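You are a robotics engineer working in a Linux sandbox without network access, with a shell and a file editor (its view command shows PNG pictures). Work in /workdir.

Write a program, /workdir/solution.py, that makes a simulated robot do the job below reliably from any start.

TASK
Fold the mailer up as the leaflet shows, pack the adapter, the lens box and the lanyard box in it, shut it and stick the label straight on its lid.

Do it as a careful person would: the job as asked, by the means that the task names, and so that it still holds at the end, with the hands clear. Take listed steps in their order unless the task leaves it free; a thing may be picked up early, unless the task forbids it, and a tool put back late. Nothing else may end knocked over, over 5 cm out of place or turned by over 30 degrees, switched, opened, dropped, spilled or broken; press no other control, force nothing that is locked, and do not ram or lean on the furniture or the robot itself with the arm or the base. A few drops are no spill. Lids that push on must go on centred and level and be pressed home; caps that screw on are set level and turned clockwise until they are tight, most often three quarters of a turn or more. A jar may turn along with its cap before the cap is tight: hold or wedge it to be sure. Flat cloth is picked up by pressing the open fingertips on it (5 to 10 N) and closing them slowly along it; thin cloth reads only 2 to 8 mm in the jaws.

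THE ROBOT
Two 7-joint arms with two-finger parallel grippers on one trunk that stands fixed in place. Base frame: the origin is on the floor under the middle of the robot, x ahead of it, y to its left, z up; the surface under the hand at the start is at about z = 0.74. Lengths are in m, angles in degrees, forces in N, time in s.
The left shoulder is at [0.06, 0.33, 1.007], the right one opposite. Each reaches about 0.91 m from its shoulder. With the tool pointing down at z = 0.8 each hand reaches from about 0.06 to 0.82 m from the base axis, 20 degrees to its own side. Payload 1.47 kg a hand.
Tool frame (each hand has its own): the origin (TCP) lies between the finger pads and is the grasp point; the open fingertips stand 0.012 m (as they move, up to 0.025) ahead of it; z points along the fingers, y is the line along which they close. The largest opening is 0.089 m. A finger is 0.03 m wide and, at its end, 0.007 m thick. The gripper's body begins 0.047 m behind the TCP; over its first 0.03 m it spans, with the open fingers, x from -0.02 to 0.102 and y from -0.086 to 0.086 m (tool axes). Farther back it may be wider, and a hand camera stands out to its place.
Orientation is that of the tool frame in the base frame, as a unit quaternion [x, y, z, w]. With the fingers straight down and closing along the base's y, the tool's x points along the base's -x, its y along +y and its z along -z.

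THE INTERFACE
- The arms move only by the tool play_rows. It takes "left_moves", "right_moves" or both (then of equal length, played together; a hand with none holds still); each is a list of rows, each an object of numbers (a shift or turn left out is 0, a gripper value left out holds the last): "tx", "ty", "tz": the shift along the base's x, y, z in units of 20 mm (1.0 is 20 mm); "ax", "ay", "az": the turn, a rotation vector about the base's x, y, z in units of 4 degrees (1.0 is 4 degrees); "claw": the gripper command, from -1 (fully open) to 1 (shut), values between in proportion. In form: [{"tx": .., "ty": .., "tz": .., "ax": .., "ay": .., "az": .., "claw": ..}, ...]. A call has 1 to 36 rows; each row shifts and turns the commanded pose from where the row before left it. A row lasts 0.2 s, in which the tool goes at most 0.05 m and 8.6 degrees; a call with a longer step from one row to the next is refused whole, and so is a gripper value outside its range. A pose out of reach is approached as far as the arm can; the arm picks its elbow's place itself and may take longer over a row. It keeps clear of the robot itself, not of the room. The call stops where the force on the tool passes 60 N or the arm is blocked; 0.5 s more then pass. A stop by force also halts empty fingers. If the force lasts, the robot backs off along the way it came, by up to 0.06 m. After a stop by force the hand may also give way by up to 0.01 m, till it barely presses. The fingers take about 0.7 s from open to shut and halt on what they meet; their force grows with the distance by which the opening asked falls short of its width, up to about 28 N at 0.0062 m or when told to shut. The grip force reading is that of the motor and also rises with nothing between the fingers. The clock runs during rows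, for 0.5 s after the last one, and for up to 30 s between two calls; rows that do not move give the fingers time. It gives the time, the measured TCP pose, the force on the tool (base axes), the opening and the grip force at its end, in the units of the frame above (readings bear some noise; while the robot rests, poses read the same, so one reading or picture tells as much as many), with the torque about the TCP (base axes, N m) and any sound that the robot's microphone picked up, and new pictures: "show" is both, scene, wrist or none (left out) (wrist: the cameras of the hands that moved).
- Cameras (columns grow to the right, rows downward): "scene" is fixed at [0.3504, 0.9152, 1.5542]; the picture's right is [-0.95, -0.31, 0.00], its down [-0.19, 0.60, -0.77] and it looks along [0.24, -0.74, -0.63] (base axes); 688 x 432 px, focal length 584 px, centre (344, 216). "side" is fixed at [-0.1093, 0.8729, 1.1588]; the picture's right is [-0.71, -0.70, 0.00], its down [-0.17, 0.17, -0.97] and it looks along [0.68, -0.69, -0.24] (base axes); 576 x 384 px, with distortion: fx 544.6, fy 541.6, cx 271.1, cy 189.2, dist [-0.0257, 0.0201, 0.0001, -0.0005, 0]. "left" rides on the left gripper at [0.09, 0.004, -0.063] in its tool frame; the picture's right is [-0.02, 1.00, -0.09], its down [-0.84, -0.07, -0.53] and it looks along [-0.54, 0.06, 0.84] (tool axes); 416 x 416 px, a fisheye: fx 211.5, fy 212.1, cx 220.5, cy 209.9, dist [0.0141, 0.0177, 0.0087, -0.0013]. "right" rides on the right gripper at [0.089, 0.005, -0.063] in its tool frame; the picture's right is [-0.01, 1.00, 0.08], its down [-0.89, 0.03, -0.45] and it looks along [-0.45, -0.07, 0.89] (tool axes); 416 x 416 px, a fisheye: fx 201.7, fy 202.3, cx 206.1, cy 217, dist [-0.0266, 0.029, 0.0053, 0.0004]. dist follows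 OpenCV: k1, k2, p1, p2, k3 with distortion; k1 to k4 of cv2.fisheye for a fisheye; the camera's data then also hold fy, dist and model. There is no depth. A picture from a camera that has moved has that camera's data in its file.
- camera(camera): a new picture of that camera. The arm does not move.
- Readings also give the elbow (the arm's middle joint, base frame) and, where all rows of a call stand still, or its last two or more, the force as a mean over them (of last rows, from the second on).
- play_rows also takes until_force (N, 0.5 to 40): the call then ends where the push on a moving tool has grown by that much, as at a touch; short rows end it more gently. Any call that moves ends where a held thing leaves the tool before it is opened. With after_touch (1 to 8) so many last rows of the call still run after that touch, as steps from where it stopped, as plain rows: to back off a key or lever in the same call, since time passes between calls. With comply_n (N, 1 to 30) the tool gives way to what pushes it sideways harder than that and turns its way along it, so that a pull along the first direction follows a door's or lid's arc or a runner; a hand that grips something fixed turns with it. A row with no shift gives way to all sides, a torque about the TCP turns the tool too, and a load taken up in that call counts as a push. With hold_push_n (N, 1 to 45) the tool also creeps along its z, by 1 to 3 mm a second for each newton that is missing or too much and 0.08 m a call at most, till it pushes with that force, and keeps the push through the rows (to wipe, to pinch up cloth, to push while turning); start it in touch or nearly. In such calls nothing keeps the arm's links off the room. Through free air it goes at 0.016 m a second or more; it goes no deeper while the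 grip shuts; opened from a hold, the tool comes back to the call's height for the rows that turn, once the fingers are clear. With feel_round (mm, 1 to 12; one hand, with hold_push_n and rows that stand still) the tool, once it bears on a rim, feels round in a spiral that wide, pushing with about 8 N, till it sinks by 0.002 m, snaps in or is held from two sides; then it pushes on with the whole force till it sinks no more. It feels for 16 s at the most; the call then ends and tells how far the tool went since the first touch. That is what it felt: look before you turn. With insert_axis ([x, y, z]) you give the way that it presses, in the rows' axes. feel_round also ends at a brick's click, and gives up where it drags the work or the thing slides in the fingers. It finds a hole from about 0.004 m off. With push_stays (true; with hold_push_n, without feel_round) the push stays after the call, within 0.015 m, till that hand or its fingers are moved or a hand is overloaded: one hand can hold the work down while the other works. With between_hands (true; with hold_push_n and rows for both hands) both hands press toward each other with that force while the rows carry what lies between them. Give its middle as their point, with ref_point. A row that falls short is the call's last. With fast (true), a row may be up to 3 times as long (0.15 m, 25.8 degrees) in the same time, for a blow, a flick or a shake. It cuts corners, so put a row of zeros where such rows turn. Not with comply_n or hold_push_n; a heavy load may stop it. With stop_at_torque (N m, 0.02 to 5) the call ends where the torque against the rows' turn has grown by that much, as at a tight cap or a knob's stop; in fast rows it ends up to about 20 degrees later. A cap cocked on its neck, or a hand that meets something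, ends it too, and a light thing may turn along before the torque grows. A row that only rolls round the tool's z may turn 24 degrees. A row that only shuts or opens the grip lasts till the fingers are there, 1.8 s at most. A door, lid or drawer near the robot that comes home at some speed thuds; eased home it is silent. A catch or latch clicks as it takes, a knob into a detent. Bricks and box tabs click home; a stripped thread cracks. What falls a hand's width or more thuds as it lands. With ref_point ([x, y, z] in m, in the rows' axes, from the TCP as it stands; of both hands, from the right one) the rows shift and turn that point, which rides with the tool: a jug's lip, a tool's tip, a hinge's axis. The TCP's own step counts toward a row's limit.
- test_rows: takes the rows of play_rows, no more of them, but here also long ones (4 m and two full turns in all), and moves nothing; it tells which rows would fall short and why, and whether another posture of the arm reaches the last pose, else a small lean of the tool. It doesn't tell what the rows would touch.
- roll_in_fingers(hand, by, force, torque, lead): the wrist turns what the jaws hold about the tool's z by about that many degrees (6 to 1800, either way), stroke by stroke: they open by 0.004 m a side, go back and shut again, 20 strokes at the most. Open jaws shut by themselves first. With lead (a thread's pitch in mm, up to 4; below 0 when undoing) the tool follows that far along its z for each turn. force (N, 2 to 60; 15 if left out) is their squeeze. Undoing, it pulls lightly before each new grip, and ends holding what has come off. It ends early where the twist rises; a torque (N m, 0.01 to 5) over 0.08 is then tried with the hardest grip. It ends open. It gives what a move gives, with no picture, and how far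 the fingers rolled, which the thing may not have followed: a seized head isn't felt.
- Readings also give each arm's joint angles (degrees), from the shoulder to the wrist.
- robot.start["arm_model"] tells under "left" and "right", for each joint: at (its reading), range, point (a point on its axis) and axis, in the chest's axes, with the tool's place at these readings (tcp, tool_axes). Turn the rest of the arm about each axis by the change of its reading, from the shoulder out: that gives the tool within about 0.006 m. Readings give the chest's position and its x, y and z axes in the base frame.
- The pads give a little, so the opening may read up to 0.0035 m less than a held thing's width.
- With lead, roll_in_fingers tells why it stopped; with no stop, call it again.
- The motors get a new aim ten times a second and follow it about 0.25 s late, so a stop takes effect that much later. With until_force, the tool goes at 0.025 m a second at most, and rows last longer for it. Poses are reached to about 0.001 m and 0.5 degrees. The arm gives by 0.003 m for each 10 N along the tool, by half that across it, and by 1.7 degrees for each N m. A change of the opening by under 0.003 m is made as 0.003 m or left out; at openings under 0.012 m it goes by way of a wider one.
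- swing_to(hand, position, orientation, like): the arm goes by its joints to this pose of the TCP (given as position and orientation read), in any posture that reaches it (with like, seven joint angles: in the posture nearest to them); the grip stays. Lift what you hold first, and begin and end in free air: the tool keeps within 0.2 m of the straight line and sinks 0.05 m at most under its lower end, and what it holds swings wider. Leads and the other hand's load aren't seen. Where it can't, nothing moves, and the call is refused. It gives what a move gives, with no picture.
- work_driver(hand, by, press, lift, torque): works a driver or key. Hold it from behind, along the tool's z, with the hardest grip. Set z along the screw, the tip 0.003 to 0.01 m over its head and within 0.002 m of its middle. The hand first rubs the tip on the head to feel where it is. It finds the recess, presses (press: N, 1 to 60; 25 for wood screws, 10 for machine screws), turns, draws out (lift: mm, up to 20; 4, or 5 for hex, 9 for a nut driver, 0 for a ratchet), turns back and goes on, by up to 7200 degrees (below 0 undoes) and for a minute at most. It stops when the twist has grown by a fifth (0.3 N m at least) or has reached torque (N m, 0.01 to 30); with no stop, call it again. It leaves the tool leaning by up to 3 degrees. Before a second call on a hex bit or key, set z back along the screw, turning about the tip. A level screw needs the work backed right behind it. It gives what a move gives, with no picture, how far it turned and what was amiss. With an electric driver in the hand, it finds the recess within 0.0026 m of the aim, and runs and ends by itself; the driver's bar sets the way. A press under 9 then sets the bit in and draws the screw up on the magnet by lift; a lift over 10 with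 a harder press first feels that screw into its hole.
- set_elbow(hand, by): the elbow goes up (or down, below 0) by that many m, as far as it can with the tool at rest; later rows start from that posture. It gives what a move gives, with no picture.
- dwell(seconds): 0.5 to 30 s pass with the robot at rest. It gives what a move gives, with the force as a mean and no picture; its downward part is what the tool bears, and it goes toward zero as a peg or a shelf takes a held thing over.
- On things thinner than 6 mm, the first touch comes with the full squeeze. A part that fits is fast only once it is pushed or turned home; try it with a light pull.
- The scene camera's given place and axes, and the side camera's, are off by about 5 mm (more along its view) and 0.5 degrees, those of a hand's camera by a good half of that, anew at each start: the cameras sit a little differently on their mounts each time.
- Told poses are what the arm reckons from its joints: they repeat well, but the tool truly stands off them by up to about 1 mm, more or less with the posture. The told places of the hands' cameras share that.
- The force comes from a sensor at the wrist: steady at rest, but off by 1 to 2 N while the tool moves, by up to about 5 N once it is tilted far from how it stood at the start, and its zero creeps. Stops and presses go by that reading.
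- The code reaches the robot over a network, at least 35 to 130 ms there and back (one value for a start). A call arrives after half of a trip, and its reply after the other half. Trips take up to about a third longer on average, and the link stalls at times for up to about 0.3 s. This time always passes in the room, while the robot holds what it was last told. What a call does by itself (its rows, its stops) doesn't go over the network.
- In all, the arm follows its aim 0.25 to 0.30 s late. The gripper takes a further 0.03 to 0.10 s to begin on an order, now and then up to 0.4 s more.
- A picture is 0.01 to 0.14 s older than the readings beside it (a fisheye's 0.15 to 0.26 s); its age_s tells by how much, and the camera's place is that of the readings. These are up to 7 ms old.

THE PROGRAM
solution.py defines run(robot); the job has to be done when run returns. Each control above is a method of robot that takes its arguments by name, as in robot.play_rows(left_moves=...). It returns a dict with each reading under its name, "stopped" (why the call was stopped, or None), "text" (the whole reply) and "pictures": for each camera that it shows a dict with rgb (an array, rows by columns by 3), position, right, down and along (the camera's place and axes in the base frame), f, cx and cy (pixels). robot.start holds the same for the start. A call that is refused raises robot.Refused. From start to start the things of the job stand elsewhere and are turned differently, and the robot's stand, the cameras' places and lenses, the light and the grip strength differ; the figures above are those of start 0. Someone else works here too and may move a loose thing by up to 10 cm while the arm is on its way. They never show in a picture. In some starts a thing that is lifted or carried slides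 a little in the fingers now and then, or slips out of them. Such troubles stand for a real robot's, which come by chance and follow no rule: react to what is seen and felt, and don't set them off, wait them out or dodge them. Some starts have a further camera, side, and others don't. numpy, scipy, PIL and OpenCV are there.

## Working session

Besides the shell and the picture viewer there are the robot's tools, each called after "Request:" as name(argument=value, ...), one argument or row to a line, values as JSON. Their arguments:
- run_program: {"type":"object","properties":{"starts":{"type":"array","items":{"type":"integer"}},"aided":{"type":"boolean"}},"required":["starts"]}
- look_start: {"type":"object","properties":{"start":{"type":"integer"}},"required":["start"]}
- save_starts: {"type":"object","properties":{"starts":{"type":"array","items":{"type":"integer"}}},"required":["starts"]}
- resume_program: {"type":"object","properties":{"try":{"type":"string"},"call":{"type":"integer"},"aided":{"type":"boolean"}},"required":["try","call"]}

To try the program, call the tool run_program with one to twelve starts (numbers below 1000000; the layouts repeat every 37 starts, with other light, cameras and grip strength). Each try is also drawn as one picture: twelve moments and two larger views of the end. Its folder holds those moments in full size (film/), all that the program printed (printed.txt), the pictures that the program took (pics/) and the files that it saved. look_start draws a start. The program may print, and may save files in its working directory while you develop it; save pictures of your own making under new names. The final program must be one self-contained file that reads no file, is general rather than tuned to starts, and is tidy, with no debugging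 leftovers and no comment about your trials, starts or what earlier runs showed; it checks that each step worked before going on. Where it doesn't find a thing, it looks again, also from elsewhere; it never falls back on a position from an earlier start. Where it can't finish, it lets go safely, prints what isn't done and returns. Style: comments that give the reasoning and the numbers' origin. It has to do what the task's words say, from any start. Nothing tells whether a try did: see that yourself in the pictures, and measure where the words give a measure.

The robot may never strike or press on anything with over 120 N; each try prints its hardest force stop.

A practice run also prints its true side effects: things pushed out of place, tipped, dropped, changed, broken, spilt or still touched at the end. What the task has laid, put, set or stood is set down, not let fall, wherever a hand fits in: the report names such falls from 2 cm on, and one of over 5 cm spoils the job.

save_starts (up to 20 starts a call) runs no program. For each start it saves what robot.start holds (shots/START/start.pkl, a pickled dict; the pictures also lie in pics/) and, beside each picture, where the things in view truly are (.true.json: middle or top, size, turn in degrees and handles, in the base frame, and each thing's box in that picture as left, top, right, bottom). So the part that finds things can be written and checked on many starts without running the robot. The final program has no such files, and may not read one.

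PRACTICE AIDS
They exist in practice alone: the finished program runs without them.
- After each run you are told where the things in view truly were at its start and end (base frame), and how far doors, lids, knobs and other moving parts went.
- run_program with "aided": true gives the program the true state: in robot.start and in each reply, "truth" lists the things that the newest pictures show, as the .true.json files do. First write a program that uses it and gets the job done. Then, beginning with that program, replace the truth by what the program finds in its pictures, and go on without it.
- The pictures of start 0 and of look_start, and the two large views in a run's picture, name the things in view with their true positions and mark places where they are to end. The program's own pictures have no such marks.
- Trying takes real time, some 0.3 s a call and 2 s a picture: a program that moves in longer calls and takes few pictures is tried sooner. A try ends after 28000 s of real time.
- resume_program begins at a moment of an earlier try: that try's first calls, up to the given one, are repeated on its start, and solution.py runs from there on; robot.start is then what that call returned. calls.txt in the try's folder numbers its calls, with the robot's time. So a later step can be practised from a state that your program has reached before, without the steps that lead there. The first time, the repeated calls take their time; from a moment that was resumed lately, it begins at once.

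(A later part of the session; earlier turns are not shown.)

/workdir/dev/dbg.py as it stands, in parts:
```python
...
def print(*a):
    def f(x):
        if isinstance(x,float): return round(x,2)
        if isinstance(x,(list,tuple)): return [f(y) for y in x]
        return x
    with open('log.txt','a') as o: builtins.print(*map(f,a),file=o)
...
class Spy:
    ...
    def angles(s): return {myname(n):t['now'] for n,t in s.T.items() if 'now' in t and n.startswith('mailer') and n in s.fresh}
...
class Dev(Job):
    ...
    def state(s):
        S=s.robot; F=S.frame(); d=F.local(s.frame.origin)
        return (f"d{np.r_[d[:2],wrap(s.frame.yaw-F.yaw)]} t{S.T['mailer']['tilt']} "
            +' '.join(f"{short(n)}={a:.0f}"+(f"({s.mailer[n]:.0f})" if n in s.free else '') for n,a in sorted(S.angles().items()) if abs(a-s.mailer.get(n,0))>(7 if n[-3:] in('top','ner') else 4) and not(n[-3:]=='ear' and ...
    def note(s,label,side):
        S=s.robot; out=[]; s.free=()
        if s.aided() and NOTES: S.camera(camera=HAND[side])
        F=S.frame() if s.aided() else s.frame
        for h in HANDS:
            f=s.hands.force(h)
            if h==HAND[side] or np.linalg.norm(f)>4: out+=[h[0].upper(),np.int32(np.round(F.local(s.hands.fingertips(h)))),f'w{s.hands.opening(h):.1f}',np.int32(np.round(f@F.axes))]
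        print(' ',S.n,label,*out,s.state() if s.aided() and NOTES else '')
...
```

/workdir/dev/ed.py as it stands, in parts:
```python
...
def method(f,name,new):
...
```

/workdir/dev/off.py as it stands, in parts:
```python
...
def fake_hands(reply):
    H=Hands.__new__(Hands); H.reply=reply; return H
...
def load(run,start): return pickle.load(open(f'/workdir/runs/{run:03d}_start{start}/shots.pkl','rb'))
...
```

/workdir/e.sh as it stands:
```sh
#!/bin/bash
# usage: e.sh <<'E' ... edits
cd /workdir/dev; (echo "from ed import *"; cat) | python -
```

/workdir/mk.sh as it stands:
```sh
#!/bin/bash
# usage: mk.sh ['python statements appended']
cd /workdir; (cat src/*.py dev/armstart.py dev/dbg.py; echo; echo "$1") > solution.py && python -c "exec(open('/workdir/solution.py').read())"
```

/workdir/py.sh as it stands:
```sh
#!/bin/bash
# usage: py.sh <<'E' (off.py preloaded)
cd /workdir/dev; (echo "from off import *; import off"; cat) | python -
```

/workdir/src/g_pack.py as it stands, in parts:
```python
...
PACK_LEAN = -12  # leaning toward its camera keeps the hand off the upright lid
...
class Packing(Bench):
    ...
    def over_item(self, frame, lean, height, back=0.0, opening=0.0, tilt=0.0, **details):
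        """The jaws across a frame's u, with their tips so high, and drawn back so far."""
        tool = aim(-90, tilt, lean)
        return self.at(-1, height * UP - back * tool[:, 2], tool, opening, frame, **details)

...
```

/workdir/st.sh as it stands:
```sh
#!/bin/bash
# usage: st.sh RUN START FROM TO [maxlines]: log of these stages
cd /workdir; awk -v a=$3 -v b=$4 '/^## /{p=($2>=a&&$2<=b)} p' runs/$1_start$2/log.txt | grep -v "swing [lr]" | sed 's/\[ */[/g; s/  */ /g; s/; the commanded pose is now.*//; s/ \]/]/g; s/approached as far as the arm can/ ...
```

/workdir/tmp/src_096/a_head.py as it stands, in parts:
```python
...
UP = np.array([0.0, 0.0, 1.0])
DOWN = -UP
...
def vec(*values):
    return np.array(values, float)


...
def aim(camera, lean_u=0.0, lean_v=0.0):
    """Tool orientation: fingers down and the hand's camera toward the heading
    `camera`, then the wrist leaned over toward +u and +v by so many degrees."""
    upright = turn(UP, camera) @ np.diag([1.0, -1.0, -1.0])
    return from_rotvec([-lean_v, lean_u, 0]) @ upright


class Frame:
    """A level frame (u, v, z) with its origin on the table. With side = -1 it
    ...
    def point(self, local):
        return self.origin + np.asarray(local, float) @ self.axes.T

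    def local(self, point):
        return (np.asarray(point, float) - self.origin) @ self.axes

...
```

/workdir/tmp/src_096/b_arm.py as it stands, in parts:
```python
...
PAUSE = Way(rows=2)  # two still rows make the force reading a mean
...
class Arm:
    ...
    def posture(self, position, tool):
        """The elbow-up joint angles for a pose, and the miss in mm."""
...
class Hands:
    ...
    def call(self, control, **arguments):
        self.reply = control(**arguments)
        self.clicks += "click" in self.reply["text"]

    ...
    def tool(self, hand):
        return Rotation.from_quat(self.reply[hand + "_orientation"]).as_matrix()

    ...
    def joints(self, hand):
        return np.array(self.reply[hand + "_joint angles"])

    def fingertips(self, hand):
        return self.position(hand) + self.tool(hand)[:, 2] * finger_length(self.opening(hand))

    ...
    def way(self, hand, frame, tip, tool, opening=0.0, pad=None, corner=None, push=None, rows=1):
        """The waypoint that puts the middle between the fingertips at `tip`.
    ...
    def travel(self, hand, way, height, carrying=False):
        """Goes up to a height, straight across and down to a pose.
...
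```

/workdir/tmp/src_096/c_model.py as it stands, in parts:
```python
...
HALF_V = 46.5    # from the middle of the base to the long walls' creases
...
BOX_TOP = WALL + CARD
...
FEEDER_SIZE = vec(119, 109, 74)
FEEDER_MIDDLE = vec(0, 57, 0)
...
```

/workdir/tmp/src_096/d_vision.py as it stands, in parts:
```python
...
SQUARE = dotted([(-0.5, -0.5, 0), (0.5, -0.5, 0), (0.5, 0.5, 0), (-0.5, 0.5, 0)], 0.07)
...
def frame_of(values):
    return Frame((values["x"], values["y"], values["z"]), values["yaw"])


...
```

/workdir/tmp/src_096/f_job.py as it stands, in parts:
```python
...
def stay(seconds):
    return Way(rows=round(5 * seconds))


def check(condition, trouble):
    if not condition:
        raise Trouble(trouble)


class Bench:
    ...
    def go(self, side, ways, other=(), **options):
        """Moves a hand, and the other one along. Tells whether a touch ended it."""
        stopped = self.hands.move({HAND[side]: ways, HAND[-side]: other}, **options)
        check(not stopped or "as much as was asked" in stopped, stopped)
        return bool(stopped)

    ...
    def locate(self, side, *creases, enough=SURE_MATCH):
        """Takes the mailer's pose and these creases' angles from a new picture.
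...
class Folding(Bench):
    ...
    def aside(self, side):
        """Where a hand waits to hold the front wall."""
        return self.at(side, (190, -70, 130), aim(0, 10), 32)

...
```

```bash
cd /workdir && ./st.sh 098 146 6 6 24 | cut -c1-175; echo; ./st.sh 098 38 5 5 26 | cut -c1-175; sed -n '/def face/,/def roomy_side/p;/def rim_grip/,/def crank/p' src/f_job.py
```

```text
## 6 fold the right side call 199 t=381
 205 loc r m0.93/209 mv [0 0 0] d[0.3 -0.7 -0.1] t0 RI=1(2) RO=1(-0) RT=1(3) F(88) B(86) lid(1) 
 209 front ear L [-45 -46 24] w3.3 [-2 -2 7] R [73 -24 26] w0.0 [0 1 0] d[0.3 1.3 -0.1] t0 RFE=151 
 213 back ear L [-45 -47 24] w3.3 [-1 -2 7] R [71 28 27] w0.0 [0 -1 -1] d[0.3 0.3 -0.1] t0 RBE=157 RFE=84 
 219 loc r m0.93/163 mv [-1 -1 0] d[-0.2 -1. 0.2] t0 B=90(88) F=89(88) lid=-0(0) 
ears [84, 90]
 [221] STOP stopped in row 6 (right hand): the force on the tool passed its limit at 60 N (the readings are from after the stop); the commande
TROUBLE Trouble('stopped in row 6 (right hand): the force on the tool passed its limit at 60 N (the readings are from after the stop)
 222 fail L [-49 -47 44] w2.9 [-2 -4 -1] d[5.8 -1. 0.2] t17 
 223 fail L [-50 -47 44] w2.9 [-2 -4 -1] R [202 -11 54] w0.0 [0 0 0] d[4.8 -1. 0.2] t17 
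 238 loc r m0.94/217 mv [-2 3 2] d[-0.6 -0.1 -0.3] t0 RI=1(2) RO=0(-2) RT=1(3) F(88) B(88) lid(0) 
 242 front ear L [-46 -47 25] w3.3 [-2 -3 7] R [74 -23 27] w0.0 [0 1 0] d[-0.6 0.9 0.7] t0 RFE=150 
 246 back ear L [-45 -47 25] w3.3 [0 -1 6] R [72 26 27] w0.0 [0 -1 0] d[0.4 -1.1 -0.3] t0 RBE=152 
 252 loc r m0.94/159 mv [-1 -1 0] d[-0.3 -0.7 0.2] t0 B=90(88) F=89(88) lid=-0(1) 
ears [88, 92]
 255 under L [-50 -47 45] w2.9 [-3 -3 -1] R [199 -8 53] w0.0 [6 -1 7] d[4.7 -0.9 0.2] t17 
 257 90 L [-45 -47 24] w2.9 [-3 -2 7] R [101 -11 93] w0.0 [1 0 -1] d[-0.3 -0.7 0.2] t0 RO=89 
 260 loc r m0.89/174 mv [0 0 0] d[-0. -0.8 0.4] t0 B=90(88) F=89(89) lid=-0(1) RI=1(-1) RO(46) RT(1) 
 263 45 L [-45 -47 24] w2.9 [-2 -2 6] R [77 -6 54] w52.8 [0 0 1] d[-0. -0.8 0.4] t0 RI=10 RO=90 RT=98 
rolled 8488.13
 267 low L [-46 -46 24] w2.9 [-2 -2 6] R [81 -6 20] w42.0 [-1 0 0] d[-1. 0.2 0.4] t0 RO=90 RT=99 
 269 shut L [-45 -47 23] w2.9 [-2 -2 6] R [90 -6 22] w9.7 [2 0 3] d[-0. -0.8 0.4] t0 RI=110 RO=90 RT=70 
 [270] play_rows: ['heard: click']
 271 seat L [-45 -47 23] w2.9 [-2 -2 5] R [90 -4 9] w9.7 [4 1 10] d[-0. -0.8 0.4] t0 RI=100 RO=90 RT=81 

## 5 fold the left side call 135 t=266
 139 loc l m0.96/281 mv [0 0 0] d[0.2 -0. -0.1] t0 LI=1(2) LO=0(-2) LT=1(3) F(79) B(86) lid(0) 
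 143 front ear L [-75 -24 27] w0.0 [-1 1 -1] R [44 -47 25] w3.2 [0 0 8] d[-0.8 0.2 -0.1] t0 F=89 LFE=151 
 147 back ear L [-76 35 28] w0.0 [-2 -1 0] R [44 -47 25] w3.2 [3 -1 9] d[-2.9 -0.5 0.9] t0 B=70 F=89 LBE=141 LFE=84 
 153 loc l m0.96/185 mv [1 0 0] d[0.3 -0.8 -0.5] t0 B=70(69) F=89(88) lid=0(-0) 
ears [84, 80]
 156 under L [-194 -8 50] w0.0 [-1 0 0] d[-5.6 0.4 -0.5] t17 RO=11 
 158 90 L [-102 -12 93] w0.0 [-1 0 0] R [44 -47 25] w2.9 [-1 1 9] d[-0.7 -0.6 0.5] t0 LBE=89 LFE=89 LO=88 
 161 loc l m0.95/196 mv [0 0 0] d[-1. -0.8 -0.5] t0 B=71(71) F=89(88) LI=1(-0) LT=1(2) lid(-0) LO(45) 
 165 loc l m0.94/236 mv [1 0 0] d[-0.6 0.1 0.4] t0 F=86(85) LI=1(-1) LT=1(2) lid=0(-0) B(71) LO(44) 
 [169] STOP stopped in row 5 (right hand): the force on the tool passed its limit at 60 N (the readings are from after the stop); the commande
TROUBLE Trouble('stopped in row 5 (right hand): the force on the tool passed its limit at 60 N (the readings are from after the stop)
 170 fail L [-202 -2 125] w0.0 [0 0 0] d[-0.6 0.1 0.4] t0 
 171 fail R [149 72 71] w46.1 [0 -1 2] d[-0.6 0.1 0.4] t0 
 186 loc l m0.91/258 mv [1 0 0] d[-0.1 -0. 0.3] t0 LI=1(-2) LO=44(44) LT=1(3) F(85) B(71) lid(-1) 
 190 loc l m0.92/239 mv [-1 -1 0] d[0.2 0.1 0.1] t0 F=86(85) LI=1(-3) LT=1(3) lid=0(-0) B(71) LO(44) 
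 [194] STOP stopped in row 5 (right hand): the force on the tool passed its limit at 60 N (the readings are from after the stop); the commande
TROUBLE Trouble('stopped in row 5 (right hand): the force on the tool passed its limit at 60 N (the readings are from after the stop)
 195 fail L [-200 0 125] w0.0 [0 0 0] d[0.2 0.1 0.1] t0 
 196 fail R [150 69 71] w46.4 [0 0 1] d[0.2 0.1 0.1] t0 
 211 loc l m0.90/265 mv [0 0 0] d[0.3 -0.1 0.1] t0 LI=1(-3) LO=44(44) LT=1(4) F(85) B(71) lid(-1) 
 215 loc l m0.93/241 mv [0 -1 0] d[-0.5 -0.7 -0.] t0 F=86(85) LI=1(-3) LT=1(4) lid=0(-0) B(71) LO(44) 
 221 on R [75 58 35] w2.9 [2 1 8] d[-0.5 -0.7 1.] t0 
 223 upright R [75 48 36] w3.2 [1 2 8] d[-1.5 -0.6 -0.] t0 B=87 
 225 loc l m0.92/212 mv [2 0 -1] d[1.1 -0.3 -0.5] t0 B=87(87) lid=-0(-1) F(84) LO(35) 
 228 45 L [-80 -5 55] w53.3 [0 0 2] R [75 48 36] w3.2 [1 1 7] d[0.1 -0.2 -0.5] t0 LBE=90 LFE=90 LI=11 LO=90 LT=97 
    def face(self, side, *creases):
        """One hand looks at its side of the mailer while the other stands by.
        A mailer that has strayed is brought back by its front wall, or as a blank."""
        for _ in range(3):
            self.travel(-side, self.aside(-side))
            self.station(side)
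            view = self.locate(side, "front", "back", "lid", *creases)
            if not self.strayed():
                return view
            if self.mailer["front"] < LEANING:
                self.park(-1)
                self.park(1)
                self.place_blank()
            else:
                self.shift_box(-side, self.hold(-side))
        raise Trouble("the mailer does not stay in its place")

    def shift_box(self, side, grip):
        self.mailer.update(values_of(self.place))
        self.go(side, [grip._replace(position=grip.position + 2 * UP), self.rim_grip(side, lift=2, rows=8)],
                [Way(), self.at(-side, (200, 0, 125), aim(180, 30), rows=8)], carrying=True)
        self.release(side, self.rim_grip(side))

    def roomy_side(self):
    def rim_grip(self, side, opening=0.0, lift=0.0, out=0.0, **details):
        """The jaws astride the front wall, above what is packed."""
        u, z, lean = (30, 38, 2) if self.packed else (45, 25, 15)
        return self.at(side, (u, -HALF_V - 0.5 - out, z + lift), aim(0, lean, -1), opening, **details)

    def hold(self, side):
        """Takes the front wall, sets it upright and bears down on it. Returns the grip."""
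        jaws, out = partial(self.rim_grip, side), 42 * cos(min(self.mailer["front"], 90))
        self.go(side, [self.at(side, (60, -60, 105), aim(0, 10), 32), jaws(32, 55, out), jaws(32, 0, out, rows=3),
                       jaws(rows=2), jaws(push=7 * DOWN), PAUSE])
        check(1 < self.hands.opening(HAND[side]) < 6, "the front wall is not in the jaws")
        return jaws()

    def release(self, side, grip, opening=32, back=60):
        self.go(side, [grip._replace(rows=2), Way(opening=opening), Way(grip.position - back * grip.tool[:, 2])])

    def aside(self, side):
        """Where a hand waits to hold the front wall."""
        return self.at(side, (190, -70, 130), aim(0, 10), 32)

    def crank(self, angle, radius=162, u=55, lean=(53, -3), camera=180, **details):
```

```bash
cd /workdir && cat src/e_plan.py; ./py.sh <<'E'
for s,n in ((146,219),(38,165)):
    sh=[x for x in load(98,s) if x['n']<=n][-1]; T=sh['T']
    F=Frame(1000*np.array(T['mailer']['centre']),T['mailer']['yaw'])
    f=T['label feeder']; G=Frame(1000*np.array(f['centre']),f['yaw'])
    print(s,F.origin,F.yaw,f.get('size'),F.local(G.point(SQUARE*FEEDER_SIZE))[:,:2].round().tolist())
    d=state(98,s,7); print(' place',d['place'], 'feeder seen',F.local(frame_of(d['feeder']).point(FEEDER_MIDDLE+SQUARE*FEEDER_SIZE))[:,:2].round().tolist())
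    print([ (x['n'],np.int32(1000*np.array(x['T']['label feeder']['centre'][:2])).tolist()) for x in load(98,s)[::8] if 'label feeder' in x['T']])
E
```

```text
# ---------------------------------------------------------------- finding room

def area(u_from, u_to, v_from, v_to):
    return dotted([(u_from, v_from, 0), (u_to, v_from, 0), (u_to, v_to, 0), (u_from, v_to, 0)], 25)


def lack(room, wanted):
    """A cost that rises as the room falls short of what is wanted."""
    return (np.maximum(wanted - room, 0) / 10) ** 2


REACH = 700.0  # from a shoulder to the wrist, with some bend left in the elbow
PINCH_U = 203.0  # here an inner side wall is narrow enough for the open jaws
BLANK = np.vstack([dotted(panel.outline, 40) for panel in PANELS.values()])
BASE = area(-HALF_U, HALF_U, -HALF_V, HALF_V)
# What the card and the hands sweep, in the mailer's frame: first within the
# height of the tray's things, then within that of the feeder; last, how far out
# the wrists go (side, u, v). There is not always room for all at once, so the mailer may
# shift once its left side wall is off the table.
FLAT_WORK = (np.vstack([BLANK, area(-165, -90, -105, 265), area(-218, 218, -52, 52)]),
             np.vstack([area(-300, -100, -120, 205), area(-220, -60, 205, 255), area(90, 235, -100, 90)]),
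             [(-1, -305, 195), (1, 115, 25)])
BOX_WORK = (np.vstack([area(-165, 220, -55, 55), area(-150, 165, -105, 105)]),
            np.vstack([area(-250, 285, -115, 115), area(-130, 200, 115, 170)]),
            [(-1, 0, 0), (-1, -400, 100), (1, 245, 145), (1, 400, 100)])

# A hand that pinches the blank's wall on one side, its camera toward a heading.
Pinch = namedtuple("Pinch", "side wall camera")


class Floorplan:
    """Chooses where the mailer is worked on, and how the blank gets there."""

    CELL, CORNER, CELLS = 3, vec(0, -750), (400, 500)
    X, Y, YAW = np.arange(390, 750, 15), np.arange(-330, 540, 15), np.arange(-180, 180, 7.5)

    def __init__(self, tray, tall, table, shoulders):
        """`tray` and `table` are points that span them; `tall` is a list of such."""
        self.shoulders = shoulders
        self.tall = self._distances(tall)
        self.low = np.minimum(self.tall, self._distances([tray]))
        self.table = -self._distances([table])
        self.x, self.y, self.yaw = np.meshgrid(self.X, self.Y, self.YAW, indexing="ij")

    def _distances(self, things):
        """Each cell's distance from the things' hulls, below 0 within them."""
        taken = np.zeros(self.CELLS, np.uint8)
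        for points in things:
            cells = np.int32(np.round((points[:, :2] - self.CORNER) / self.CELL))
            cv2.fillConvexPoly(taken, cv2.convexHull(cells[:, ::-1].copy()), 1)
        return self.CELL * (ndimage.distance_transform_edt(1 - taken) - ndimage.distance_transform_edt(taken))

    def room(self, distances, points):
        """For each pose of the mailer, the least distance at these points of it."""
        least = np.zeros(self.x.shape)
        for index, yaw in enumerate(self.YAW):
            turned = (points @ turn(UP, yaw).T)[:, :2] - self.CORNER
            rows, columns = (np.clip(np.int32((turned[:, [axis]] + line) / self.CELL + 0.5), 0, self.CELLS[axis] - 1)
                             for axis, line in enumerate((self.X, self.Y)))
            least[..., index] = distances[rows[:, :, None], columns[:, None]].min(axis=0)
        return least

    def _to_shoulder(self, side, u, v):
        """For each pose, the level way from this point of the mailer to a shoulder."""
        return self.shoulders[side][:2, None, None, None] - (self.x + u * cos(self.yaw) - v * sin(self.yaw),
                                                             self.y + u * sin(self.yaw) + v * cos(self.yaw))

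    def work_cost(self, swept):
        """Both arms work at ease on a mailer that faces them half a metre ahead."""
        unease = ((self.x - 505) / 60) ** 2 + (self.y / 80) ** 2 + (wrap(self.yaw + 90) / 15) ** 2
        for wrist in swept[2]:
            unease += lack(REACH - np.hypot(*self._to_shoulder(*wrist)), 0)
        return (unease + unease**2 / 2 + 3 * lack(self.room(self.low, swept[0]), 12)
                + 3 * lack(self.room(self.tall, swept[1]), 12) + lack(self.room(self.table, BASE), 25))

    def frame(self, node, z):
        return Frame((self.x.flat[node], self.y.flat[node], z), self.yaw.flat[node])

    def distance(self, frame):
        """Each pose's distance from this one; a degree moves the blank's ends by 3 mm."""
        return np.linalg.norm([self.x - frame.origin[0], self.y - frame.origin[1],
                               3 * wrap(self.yaw - frame.yaw)], axis=0)

    def box_place(self, frame):
        return self.frame(np.argmin(self.work_cost(BOX_WORK) + self.distance(frame) / 40), frame.origin[2])

    def free_spot(self, mailer):
        """A clear place on the table to the mailer's left, away from its wing, in easy reach."""
        spot, reach = np.zeros((1, 3)), np.hypot(self.x - self.shoulders[-1][0], self.y - self.shoulders[-1][1])
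        u, v, _ = np.moveaxis(mailer.local(np.stack([self.x, self.y, 0 * self.x], axis=-1)), -1, 0)
        cost = (20 * lack(self.room(self.low, spot), 48) + lack(self.room(self.tall, spot), 120) + lack(-u, 190)
                + lack(np.hypot(u + 131, v - HALF_V), 125) + lack(self.room(self.table, spot), 40)
                + ((reach - 560) / 40) ** 2)
        return self.frame(np.argmin(cost), mailer.origin[2]).origin

    def _strain(self, pinch):
        """What it costs to hold the blank so at each pose."""
        u, outward = pinch.wall * PINCH_U, cos(pinch.camera)
        back = self._to_shoulder(pinch.side, u, 0)
        reach = np.hypot(*back)
        # The wrist's last joint meets its stops when the camera points at the shoulder.
        off_stop = np.abs(wrap(self.yaw + pinch.camera - heading(*back)))
        hand = np.vstack([area(u - 25, u + 25, -86, 86), [(u + 110 * outward, 0, 0)]])
        return (lack(2 * (REACH - reach), 36) + lack(reach, 280) + lack(3 * off_stop, 75)
                + lack(self.room(self.tall, hand), 20) + lack(self.room(self.low, area(u - 15, u + 15, -52, 52)), 15))

    def next_carry(self, frame):
        """The pinch and the poses of the first leg of the cheapest way to the
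        work place, or None once the blank lies there. The graph has a layer of
        poses for each pinch, joined by a first one in which the blank lies free."""
        cost, start = self.work_cost(FLAT_WORK) + 0.01 * self.work_cost(BOX_WORK), np.argmin(self.distance(frame))
        if cost.flat[start] < cost.min() + 0.7:
            return None
        crowding = (1 + lack(self.room(self.low, BLANK), 20) ** 2
                    + lack(self.room(self.table, area(-60, 60, 0, 110)), 20) ** 2)
        pinches = [Pinch(*each) for each in product(HAND, HAND, (0, 180))]
        free, links = np.arange(cost.size).reshape(cost.shape), []
        for layer, pinch in enumerate(pinches, 1):
            nodes, strain = free + layer * cost.size, self._strain(pinch) ** 2
            usable, toll = strain < 200, crowding + strain
            links.append((20 + 5 * strain[usable], free[usable], nodes[usable]))
            for axis in range(3):
                joined = usable & np.roll(usable, 1, axis)
                if axis < 2:  # only the yaw wraps round
                    joined[(slice(None),) * axis + (0,)] = False
                links.append(((toll + np.roll(toll, 1, axis))[joined], nodes[joined], np.roll(nodes, 1, axis)[joined]))
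        tolls, *ends = map(np.concatenate, zip(*links))
        graph = sparse.csr_matrix((tolls, ends), shape=[(len(pinches) + 1) * cost.size] * 2)
        _, following = dijkstra(graph, directed=False, indices=np.argmin(cost), return_predecessors=True)
        leg = [following[start]]
        if leg[0] < 0:
            raise Trouble("no hand can bring the blank to a place to work at")
        while following[leg[-1]] >= cost.size:
            leg.append(following[leg[-1]])
        return pinches[leg[0] // cost.size - 1], [self.frame(node % cost.size, frame.origin[2]) for node in leg]
146 [511.  -1. 740.] -90.0 [0.12, 0.118, 0.075] [[314.0, -43.0], [322.0, -41.0], [330.0, -40.0], [337.0, -38.0], [345.0, -37.0], [353.0, -35.0], [361.0, -34.0], [369.0, -32.0], [376.0, -31.0], [384.0, -29.0], [392.0, -28.0], [400.0, -26.0], [407.0, -25.0], [415.0, -23.0], [423.0, -22.0], [431.0, -20.0], [429.0, -13.0], [428.0, -6.0], [427.0, 1.0], [425.0, 8.0], [424.0, 16.0], [422.0, 23.0], [421.0, 30.0], [420.0, 37.0], [418.0, 44.0], [417.0, 51.0], [416.0, 58.0], [414.0, 65.0], [413.0, 73.0], [411.0, 80.0], [410.0, 87.0], [402.0, 85.0], [394.0, 84.0], [387.0, 82.0], [379.0, 81.0], [371.0, 79.0], [363.0, 78.0], [355.0, 76.0], [348.0, 75.0], [340.0, 73.0], [332.0, 72.0], [324.0, 70.0], [317.0, 69.0], [309.0, 67.0], [301.0, 66.0], [293.0, 64.0], [295.0, 57.0], [296.0, 50.0], [297.0, 43.0], [299.0, 36.0], [300.0, 28.0], [302.0, 21.0], [303.0, 14.0], [304.0, 7.0], [306.0, -0.0], [307.0, -7.0], [308.0, -14.0], [310.0, -21.0], [311.0, -29.0], [313.0, -36.0]]
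 place {'x': 510.0, 'y': 0.0, 'z': 738.3250616456801, 'yaw': -90.0} feeder seen [[314.0, -39.0], [322.0, -38.0], [329.0, -36.0], [337.0, -35.0], [345.0, -33.0], [353.0, -32.0], [360.0, -30.0], [368.0, -29.0], [376.0, -27.0], [384.0, -26.0], [392.0, -24.0], [399.0, -22.0], [407.0, -21.0], [415.0, -19.0], [423.0, -18.0], [430.0, -16.0], [429.0, -9.0], [428.0, -2.0], [426.0, 5.0], [425.0, 12.0], [423.0, 19.0], [422.0, 26.0], [421.0, 34.0], [419.0, 41.0], [418.0, 48.0], [416.0, 55.0], [415.0, 62.0], [414.0, 69.0], [412.0, 76.0], [411.0, 83.0], [409.0, 91.0], [402.0, 89.0], [394.0, 88.0], [386.0, 86.0], [378.0, 84.0], [370.0, 83.0], [363.0, 81.0], [355.0, 80.0], [347.0, 78.0], [339.0, 77.0], [332.0, 75.0], [324.0, 74.0], [316.0, 72.0], [308.0, 71.0], [300.0, 69.0], [293.0, 67.0], [294.0, 60.0], [295.0, 53.0], [297.0, 46.0], [298.0, 39.0], [300.0, 32.0], [301.0, 25.0], [302.0, 18.0], [304.0, 10.0], [305.0, 3.0], [307.0, -4.0], [308.0, -11.0], [310.0, -18.0], [311.0, -25.0], [312.0, -32.0]]
[(4, [533, -363]), (40, [533, -363]), (101, [533, -363]), (173, [533, -363]), (265, [533, -363]), (337, [533, -363]), (385, [533, -363]), (442, [533, -363]), (519, [533, -363])]
38 [540.  43. 739.] -83.0 [0.12, 0.118, 0.075] [[307.0, 52.0], [315.0, 54.0], [322.0, 56.0], [330.0, 58.0], [338.0, 60.0], [345.0, 62.0], [353.0, 65.0], [360.0, 67.0], [368.0, 69.0], [376.0, 71.0], [383.0, 73.0], [391.0, 76.0], [399.0, 78.0], [406.0, 80.0], [414.0, 82.0], [421.0, 84.0], [419.0, 91.0], [417.0, 98.0], [415.0, 105.0], [413.0, 112.0], [411.0, 119.0], [409.0, 126.0], [407.0, 133.0], [405.0, 140.0], [403.0, 147.0], [401.0, 154.0], [399.0, 161.0], [397.0, 168.0], [395.0, 175.0], [393.0, 182.0], [391.0, 189.0], [384.0, 187.0], [376.0, 185.0], [369.0, 183.0], [361.0, 180.0], [353.0, 178.0], [346.0, 176.0], [338.0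, 174.0], [330.0, 172.0], [323.0, 169.0], [315.0, 167.0], [308.0, 165.0], [300.0, 163.0], [292.0, 161.0], [285.0, 159.0], [277.0, 156.0], [279.0, 149.0], [281.0, 142.0], [283.0, 135.0], [285.0, 128.0], [287.0, 121.0], [289.0, 114.0], [291.0, 107.0], [293.0, 100.0], [295.0, 93.0], [297.0, 86.0], [299.0, 79.0], [301.0, 72.0], [303.0, 66.0], [305.0, 59.0]]
 place {'x': 540.0, 'y': 45.0, 'z': 737.5253534470511, 'yaw': -82.5} feeder seen [[307.0, 55.0], [314.0, 57.0], [322.0, 60.0], [330.0, 62.0], [337.0, 64.0], [345.0, 66.0], [353.0, 68.0], [360.0, 70.0], [368.0, 73.0], [375.0, 75.0], [383.0, 77.0], [391.0, 79.0], [398.0, 81.0], [406.0, 83.0], [414.0, 85.0], [421.0, 88.0], [419.0, 95.0], [417.0, 102.0], [415.0, 109.0], [413.0, 116.0], [411.0, 123.0], [409.0, 130.0], [407.0, 137.0], [405.0, 144.0], [403.0, 151.0], [402.0, 158.0], [400.0, 165.0], [398.0, 172.0], [396.0, 179.0], [394.0, 186.0], [392.0, 193.0], [384.0, 190.0], [376.0, 188.0], [369.0, 186.0], [361.0, 184.0], [353.0, 182.0], [346.0, 180.0], [338.0, 177.0], [331.0, 175.0], [323.0, 173.0], [315.0, 171.0], [308.0, 169.0], [300.0, 167.0], [292.0, 165.0], [285.0, 162.0], [277.0, 160.0], [279.0, 153.0], [281.0, 146.0], [283.0, 139.0], [285.0, 132.0], [287.0, 125.0], [289.0, 118.0], [291.0, 111.0], [293.0, 104.0], [295.0, 97.0], [297.0, 90.0], [299.0, 83.0], [301.0, 76.0], [303.0, 69.0], [305.0, 62.0]]
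[(4, [702, -289]), (41, [702, -289]), (101, [702, -289]), (186, [702, -289]), (270, [702, -289]), (331, [702, -289]), (378, [702, -289]), (442, [702, -289])]
```

```bash
cd /workdir && cat dev/poses.py | cut -c1-260; ./st.sh 098 15 5 5 12 | cut -c1-165 | tail -7; ./st.sh 098 14 7 8 30 | grep -v " loc \|in box\|fail R" | cut -c1-125 | head -14;  ./st.sh 098 147 14 16 30 | cut -c1-150 | tail -18
```

```text
"work poses of all layouts -> tmp/poses.pkl"
from p1 import *
out={}
for s in range(37):
    try: T,M,tray,feeder,label,im=layout(s)
    except KeyError as e: print(s,e); continue
    g=np.median(im[150:200,150:280].reshape(-1,3)[np.ptp(im[150:200,150:280].reshape(-1,3),axis=1)<50],axis=0)
    h=cv2.cvtColor(np.float32(im/g),cv2.COLOR_RGB2HSV); m=np.uint8((abs(h[...,0]-43)<23)&(h[...,1]>0.4)&(h[...,2]>.3)); b=np.zeros_like(m)
    for p in PANELS.values(): cv2.fillPoly(b,[px(M.point(p.outline))],1)
    m[cv2.dilate(b,square(11))>0]=0; m[160:]=0; q=np.argwhere(cv2.medianBlur(m,3)); q=np.stack([1100-3*q[:,0],650-3*q[:,1]],-1)
    leaf=[np.vstack([q+35*vec(cos(a),sin(a)) for a in range(0,360,45)])] if len(q) else []
    P=Floorplan(tray,[feeder,label]+leaf,np.vstack([tray,feeder,M.point(BLANK*0.9)]),{-1:vec(60,330),1:vec(60,-330)})
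    a=np.argmin(P.work_cost(FLAT_WORK)+0.01*P.work_cost(BOX_WORK)); F=P.frame(a,M.origin[2]); B=P.box_place(F); b=np.argmin(P.distance(B))
    rooms=lambda W,n:[int(P.room(d,w).flat[n]) for d,w in((P.low,W[0]),(P.tall,W[1]),(P.table,BASE))]
    out[s]=(values_of(F),values_of(B),T); print(s,F.origin[:2],F.yaw,rooms(FLAT_WORK,a),B.origin[:2],B.yaw,rooms(BOX_WORK,b))
pickle.dump(out,open('/workdir/tmp/poses.pkl','wb'))
 164 loc l m0.91/150 mv [0 1 0] d[-0.3 0.8 0.] t0 B=64(66) F=89(87) lid(-4) 
ears [84, 82]
 167 under L [-195 -12 50] w0.0 [1 0 0] d[-7.2 1.6 1.] t7 
 169 90 L [-97 -13 92] w0.0 [0 0 0] R [46 -48 34] w2.7 [1 -1 18] d[4.3 -2.9 0.] t0 
 172 loc l m0.88/151 mv [-4 4 0] d[-0. 0.6 -0.1] t0 B=64(67) F=88(86) LI=0(-1) lid(-6) LO(1) LT(-1) 
TROUBLE Trouble('the side wall has not come up')
 173 fail L [-194 -2 124] w0.0 [0 0 0] R [46 -48 33] w2.7 [1 -1 17] d[-0. 0.6 -0.1] t0 
## 7 pack the adapter call 257 t=500
 269 gripped adapter seen 48.8 g18.4 L [-174 205 17] w48.3 [0 0 1] d[-0.8 1. -0.] t0 RW=-4 
 273 set L [-211 -30 12] w48.3 [0 0 1] d[-0.8 1. -0.] t0 RW=-4 
 293 gripped adapter seen 36.6 g0.0 L [-213 -31 9] w10.5 [0 0 0] d[-0.8 1. -0.] t0 RW=-4 
TROUBLE Trouble('the adapter is not in the jaws')
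 294 fail L [-213 -31 9] w10.5 [0 0 0] d[-0.8 1. -0.] t0 RW=-4 
 321 gripped adapter seen 32.4 g22.1 L [-136 -23 11] w37.3 [0 0 0] d[-0.3 -1.9 1.5] t0 RW=-4 
 328 over L [39 -6 89] w37.3 [0 0 0] d[-0.9 -0.5 0.3] t0 RW=-4 ada[40 -3 91]y0t0
 330 set L [39 1 14] w37.3 [0 0 2] d[-0.9 -0.5 0.3] t0 RW=-4 ada[40 4 16]y0t0
 limits LJ4min=46
## 8 pack the lens box call 336 t=621
TROUBLE Trouble('the fingers met something beside the lens box')
 346 fail L [-237 90 56] w53.7 [-1 0 4] d[-0.8 -0.6 0.3] t1 RW=-4 ada[41 2 19]y0t1
TROUBLE Trouble('the fingers met something beside the lens box')
 411 home L [-1 -25 57] w0.0 [-1 1 14] d[-0.8 -2.8 -0.4] t0 lid=92 
 414 loc l m0.92/173 mv [-2 1 0] d[-0.3 -0.2 -0.3] t0 lid=86(86) 
 limits RJ4min=46
## 15 lay the label on the lid call 414 t=764
pitch 35
 424 under R [405 72 70] w26.9 [1 0 0] d[-0.3 -0.2 -0.3] t0 lab[369 78 76]y2t0
 426 pinched R [405 67 78] w0.3 [1 -3 0] d[-0.3 -0.2 -0.3] t0 lab[369 78 81]y2t0
 431 lifted R [405 68 90] w0.3 [0 0 0] d[-0.3 -0.2 -0.3] t0 lab[370 79 87]y1t17
 436 loc l m0.86/203 mv [1 0 0] d[0.6 -0.6 -0.3] t0 lab[369 90 142]y6t40
 441 over L [-76 57 134] w0.0 [0 1 0] d[0.6 -0.6 -0.3] t0 lab[16 9 93]y3t44
label -0.2 2.71 0.73 0.98
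 445 laid L [-76 57 134] w0.0 [0 1 0] d[0.6 -0.6 -0.3] t0 lid=92 lab[15 2 67]y-1t4
 447 tacked L [33 8 66] w0.0 [0 1 10] d[0.7 0.4 -0.3] t0 lid=92 lab[17 3 67]y-1t3
 449 off L [33 7 66] w0.0 [0 1 9] d[-0.2 0.5 -0.3] t0 lid=92 lab[15 2 61]y-1t1
## 16 press the label on straight call 450 t=833
 458 end L [-70 66 134] w0.0 [0 1 0] d[5.1 9.9 -0.3] t0 lab[16 2 62]y-1t1
label 1.02 1.99 0.07 0.99
DONE 857.9 1254.45
```

```bash
cd /workdir && sed -n '/def fold_wing/,$p' src/f_job.py; ./st.sh 098 147 11 14 40 | cut -c1-140 | sed 's/d\[[^]]*\]//' | grep -v "^##\|limits"; ./st.sh 098 14 8 8 12 | grep "fail L\|gripped\| set" | cut -c1-110
```

```text
    def fold_wing(self, side):
        """One finger sweeps the wing forward and round until the jaws pinch it
        against the lid, which that push draws forward from its rest."""
        def jaws(u, v, z=80, lean=60, opening=45, **details):
            return self.at(side, (u, v, z), aim(180, lean), opening, pad=FORWARD, **details)

        self.face(side)
        grip, wing = self.hold(-side), f"{HAND[side]} wing"
        behind = folded(self.mailer, "lid", 0, 140)[1] + 32
        self.go(side, [jaws(185, 50, 100, 50), jaws(165, behind, 84), jaws(120, behind)])
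        self.go(side, [jaws(120, 26), jaws(113, 14), jaws(98, 16, 90, 65), jaws(76, 22, 101, 70, 40),
                       jaws(58, 28, 106, 75, 28), jaws(50, 36, 106, 75, 16), jaws(48, 38, 106, 75, 13),
                       stay(3)], stride=12); self.note('swept', side)
        self.go(side, [jaws(58, 20, 106, 75, 40), jaws(90, 18, 106, 70), jaws(190, 10, 110, 50),
                       self.at(side, (200, 0, 125), aim(180, 30))], stride=25)
        self.mailer[wing] = 92.0
        view = self.locate(side, "back", "lid")
        print("wing", flap_angle(view, self.mailer, wing))
        self.release(-side, grip)
        self.go(-side, [self.at(-side, (60, -70, 120), aim(0, 10), 32), self.aside(-side)])
        check(flap_angle(view, self.mailer, wing) > 85, "the wing does not stay in")

    def backstop(self):
        """The right fingertips behind the back wall, so that the box can't tip or slide back."""
        tool = aim(90, 52, 18)
        return [self.at(1, (190, 65, 120), tool), self.at(1, (130, 78, 70), tool),
                self.at(1, (45, 62, 24), tool, corner=FORWARD),
                self.at(1, (25, HALF_V - 1, 20), tool, corner=FORWARD, rows=3)]

    def set_backstop(self):
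        self.travel(1, self.backstop()[0])
        self.station(-1)
        self.locate(-1, "back", "lid", "tuck")
        self.go(1, self.backstop())

    def crease_tuck(self):
        """Takes the tuck from its side and turns it; the lid follows on its spring."""
        def pinch(lid, tuck, opening=0.0, u=62, v=226, back=90, **details):
            angles = {"back": back, "lid": lid, "tuck": tuck}
            tool = panel_poses(angles)["tuck"][0] @ np.array([[0, 0, -1], [-1, 0, 0], [0, 1, 0]])
            return self.at(-1, folded(angles, "tuck", u, v), tool, opening, **details)

        self.face(-1, "tuck")
        self.set_backstop()
        now = partial(pinch, self.mailer["lid"], self.mailer["tuck"], back=self.mailer["back"])
        self.travel(-1, self.at(-1, (190, 40, 220), aim(0, 80)))
        self.go(-1, [now(45, 130), now(45, rows=3), now()]); self.note('pinched', -1)
        self.go(-1, [pinch(angle / 6, angle) for angle in arc(self.mailer["tuck"], 95, 8)]
                + [pinch(angle, 95) for angle in arc(16, 25, 8)] + [stay(2)]); self.note('tuck', -1)
        self.go(-1, [pinch(angle, 120 - angle) for angle in arc(25, 50, 5)] + [stay(2)]); self.note('lid', -1)
        self.go(-1, [pinch(30, 56, rows=4), pinch(30, 56, 36), pinch(30, 56, 36, 62, 272, rows=2),
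                     pinch(30, 56, 36, 130, 280), self.at(-1, (200, -40, 170), aim(0, 60))])
        self.mailer.update(lid=24.0, tuck=51.0)
        self.go(1, self.backstop()[::-1])
        self.station(-1)
        self.locate(-1, "back", "lid", "tuck")
        check(self.mailer["tuck"] > 35, "the tuck does not stay bent")

    def tuck_in(self):
        """With the jaws astride the lid's corner, the front finger steers the
        tuck behind the front wall; then the back one presses the lid down."""
        def astride(lid, tuck, down, lean, opening, clear=0.0, **details):
            angles = {"back": 90, "lid": max(lid, self.mailer["lid"]), "tuck": max(tuck, self.mailer["tuck"])}
            spot = folded(angles, "tuck", 0, 194.5 + down, -CARD / 2 - clear)
            return self.at(-1, spot, aim(180, 0, lean), opening, pad=FORWARD, **details)

        def on_lid(lid, opening, lean, **details):
            spot = folded({"back": 90, "lid": lid}, "lid", 0, 156.5, -CARD / 2)
            return self.at(-1, spot, aim(180, 0, lean), opening, pad=-FORWARD, **details)

        self.set_backstop()
        self.go(-1, [self.at(-1, (110, -20, 175), aim(180, 15), 60), astride(26, 52, 39, 0, 60, 18),
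                     astride(33, 58, 40, 0, 56, rows=3), PAUSE]); self.note('on', -1)
        self.go(-1, [astride(39, 72, 39, 0, 54), astride(42, 87, 38, 0, 54), astride(44, 103, 37, -2, 50),
                     astride(46, 120, 36, -11, 41), PAUSE], stride=6); self.note('114', -1)
        self.go(-1, [astride(54, 120, 36, -19, 41), astride(62, 118, 35, -24, 41), PAUSE], stride=6); self.note('in', -1)
        self.go(-1, [on_lid(68, 41, -17), on_lid(74, 42, -10), on_lid(80, 46, -4), on_lid(93, 46, 0), PAUSE], stride=4); self.note('down', -1)
        self.go(-1, [on_lid(80, 46, 0, rows=2), self.at(-1, (0, -28, 165), aim(180), 46)],
                [stay(1)] + self.backstop()[::-1])
        self.mailer.update(back=91.0, lid=85.0, tuck=92.0)

    def tucked(self):
        """The tuck is some 25 mm deep in the mailer, and stays, with the lid at
        70 degrees. Seen from above, an open lid would be edge on."""
        self.travel(-1, self.at(-1, (190, 0, 110), aim(180, 55)))
        self.locate(-1, "lid", "tuck", enough=1)
        return self.mailer["lid"] > 66

    def shut_lid(self):
        """The last look is from behind, where a front edge that is still up stands out against the table."""
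        if self.mailer["lid"] < 35 or not self.tucked():
            self.tuck_in()
            check(self.tucked(), "the tuck has not stayed in")
        above = partial(self.at, -1, tool=aim(90))
        self.travel(-1, above((0, -24, 115)), 125)
        self.go(-1, [above((0, -24, BOX_TOP - 3)), above((0, -24, BOX_TOP - 3), push=12 * DOWN, rows=3)],
                until_force=22)
        self.go(-1, [stay(4)]); self.note('home', -1)
        pressed = self.hands.fingertips("left")[2] - self.table
        self.go(-1, [above((0, -24, 70), rows=3), above((0, -24, 115)), above((0, 0, 125))])
        self.mailer.update(lid=88.0, tuck=90.0)
        self.locate(-1, "lid")
        check(pressed < BOX_TOP + 2 and self.mailer["lid"] > 83, "the lid is not down")
 341 loc r m0.88/142 mv [0 -4 -1]  t0 RW=-6 F(88) B(86) lid(4) 
 345 swept L [-31 -47 38] w3.2 [-1 1 8] R [49 44 106] w12.8 [1 0 -1]  t0 lid=-1 RW=164 
 348 loc r m0.92/106 mv [0 -1 1]  t0 B=90(90) lid=-1(-3) 
wing 94
 356 loc l m0.75/167 mv [0 2 0]  t0 F(88) B(91) lid(-4) 
 360 swept L [-49 42 106] w12.1 [0 1 -2] R [32 -48 38] w3.2 [1 1 7]  t0 LW=166 lid=-0 
 363 loc l m0.90/108 mv [0 0 0]  t0 B=90(90) lid=-1(-2) 
wing 96
 369 loc l m0.78/162 mv [0 0 0]  t0 F(88) B(90) lid(-2) tuck(1) 
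 374 loc l m0.76/167 mv [0 0 0]  t0 B(90) lid(-3) tuck(1) 
 378 pinched L [-62 51 181] w3.2 [2 1 -1]  t0 
 380 tuck L [-62 -25 123] w3.2 [0 -2 -2]  t0 lid=26 tuck=91 
 382 lid L [-61 -51 101] w3.2 [1 0 0]  t0 lid=48 tuck=71 
 388 loc l m0.75/166 mv [0 -4 -1]  t0 B(91) lid(25) tuck(47) 
 392 loc l m0.75/169 mv [-1 0 0]  t0 B(91) lid(25) tuck(47) 
 395 on L [2 -12 136] w55.9 [0 1 1]  t0 lid=32 tuck=59 
 [396] STOP stopped in row 13 (left hand): the held thing left the tool
 398 114 L [2 -8 92] w41.7 [-1 -2 4]  t0 lid=43 tuck=119 
 400 in L [2 -13 77] w43.2 [0 -1 5]  t0 lid=54 tuck=121 
 402 down L [3 -25 59] w46.4 [-1 1 4]  t0 lid=91 tuck=89 
 407 loc l m0.89/317 mv [-3 -3 -1]  t0 lid(77) tuck(86) 
 411 home L [-1 -25 57] w0.0 [-1 1 14]  t0 lid=92 
 414 loc l m0.92/173 mv [-2 1 0]  t0 lid=86(86) 
 346 fail L [-237 90 56] w53.7 [-1 0 4] d[-0.8 -0.6 0.3] t1 RW=-4 ada[41 2 19]y0t1
 365 fail L [-238 95 53] w53.2 [-1 0 0] d[0.5 -2.4 -0.7] t0 RW=-4 ada[42 2 16]y0t0
 385 gripped lens box seen 42.3 g8.1 L [-254 98 16] w41.6 [0 0 5] d[-7.8 -0.7 0.3] t0 RW=-4 ada[40 1 16]y0t0
 396 set L [-36 2 15] w41.6 [0 0 0] d[-0.4 -1. 0.6] t0 RW=-4 len[-35 -1 13]y0t1 ada[40 2 16]y0t0
```

```bash
cd /workdir && grep "^## 14\|^## 8 " runs/098_start147/log.txt runs/098_start14/log.txt | cut -c1-80; ./py.sh <<'E'
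import os
for d in sorted(glob.glob('/workdir/runs/09[58]_start*'))+sorted(glob.glob('/workdir/runs/089_start*')):
    if not os.path.exists(d+'/shots.pkl'): continue
    out=[]
    for s in pickle.load(open(d+'/shots.pkl','rb')):
        if s['stage'] in(7,8,10) and s['hand']=='left':
            H=fake_hands(s['reply']); F=frame_of(s['prior']); tip=H.fingertips('left'); t=H.tool('left')
            if tip[2]-F.origin[2]<120:
                c=F.local(tip+75*t[:,2]+t@(95,0,-87))
                if c[0]>-190 and abs(c[1])<110: out.append((s['n'],np.int32(c).tolist()))
    if out: print(d[-11:],out)
E
```

```text
runs/098_start147/log.txt:## 8 pack the lens box call 261 t=480
runs/098_start147/log.txt:## 14 shut the lid call 388 t=722
runs/098_start14/log.txt:## 8 pack the lens box call 336 t=621
runs/098_start14/log.txt:## 14 shut the lid call 503 t=939
095_start23 [(319, [-123, -102, 79])]
098_start14 [(282, [-99, -60, 76]), (314, [-29, -45, 76]), (343, [-141, 46, 83]), (362, [-141, 49, 77]), (381, [-143, 51, 82])]
089_start14 [(269, [-144, 47, 79]), (288, [-143, 50, 79])]
089_start53 [(253, [-185, 71, 80])]
```

```bash
cd /workdir && ./e.sh <<'E'
method('g','choose_grip','''
    def choose_grip(self, item):
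        """The frame and lean of the grip that the box needs or, where that is out of reach or puts
        the camera on the lid's wing, of one that leans toward the shoulder; and the measure that it spans."""
        options = []
        for lean, quarter in ((PACK_LEAN, 0), (25, 0), (25, 90), (45, 0), (45, 90), (60, 0), (60, 90)):
            for half in (0, 180):
                frame = Frame(frame_of(item).origin, item["yaw"] + quarter + half)
                low, high = (self.over_item(frame, lean, height) for height in (10, 105))
                postures = [self.hands.arms["left"].posture(way.position, way.tool) for way in (low, high)]
                if all(miss < 1 and abs(joints[6]) < 172 for joints, miss in postures):
                    u, v, _ = self.frame.local(low.position + low.tool @ CAMERA)
                    on_wing = u > -170 and abs(v - HALF_V) < 45
                    options.append((on_wing, lean, quarter, abs(postures[0][0][6]), half, frame))
            if options and not min(options)[0]:
                break
        check(options, "it lies out of reach")
        _, lean, quarter, *_, frame = min(options)
        return frame, lean, "length" if quarter else "width"
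''')
sub('b','''FINGER = vec(15, 6.5)''','''CAMERA = vec(95, 0, -63)  # the middle of a hand's camera, in the tool frame
FINGER = vec(15, 6.5)''')
sub('f','''        self.travel(side, now(80, 46), 130)
        self.go(side, [now(0, 46, rows=5), now(),''','''        self.travel(side, outside._replace(position=outside.position + 20 * UP), 130)  # clear of the feeder
        self.go(side, [now(45, 46, rows=3), now(0, 46, rows=3), now(),''',
'''PAUSE, PAUSE, now(push=7 * DOWN, rows=2)]); self.note('on', side)''','''stay(0.8), now(push=7 * DOWN, rows=2)]); self.note('on', side)''',
'''        now = partial(jaws, self.mailer["back"])
        self.go(side, [self.aside(side)])
''','''        now = partial(jaws, self.mailer["back"])
        outside = now(80, 46)
        self.go(side, [self.aside(side)])
''')
E
cat > dev/xs.py <<'E'
def lidtest(J):
    above = partial(J.at, -1, tool=aim(90))
    for secs,force in ((20,12),(30,12),(30,20)):
        J.go(-1, [above((0, -24, 80)),above((0, -24, BOX_TOP - 3)), above((0, -24, BOX_TOP - 3), push=force * DOWN, rows=3)], until_force=30)
        J.hands.call(J.robot.dwell,seconds=secs); J.note('home', -1)
        J.go(-1, [above((0, -24, 70), rows=15), above((0, -24, 115)), above((0, 0, 125))])
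        J.locate(-1,'lid'); print(J.robot.angles())
    J.hands.call(J.robot.dwell,seconds=30); J.locate(-1,'lid')
E
./mk.sh "$(cat dev/xs.py)
"'FIRST=14;LAST=14;EXTRA=lidtest;LOAD="/workdir/runs/098_start147/state14.pkl"'
```

```text
(no output)
```

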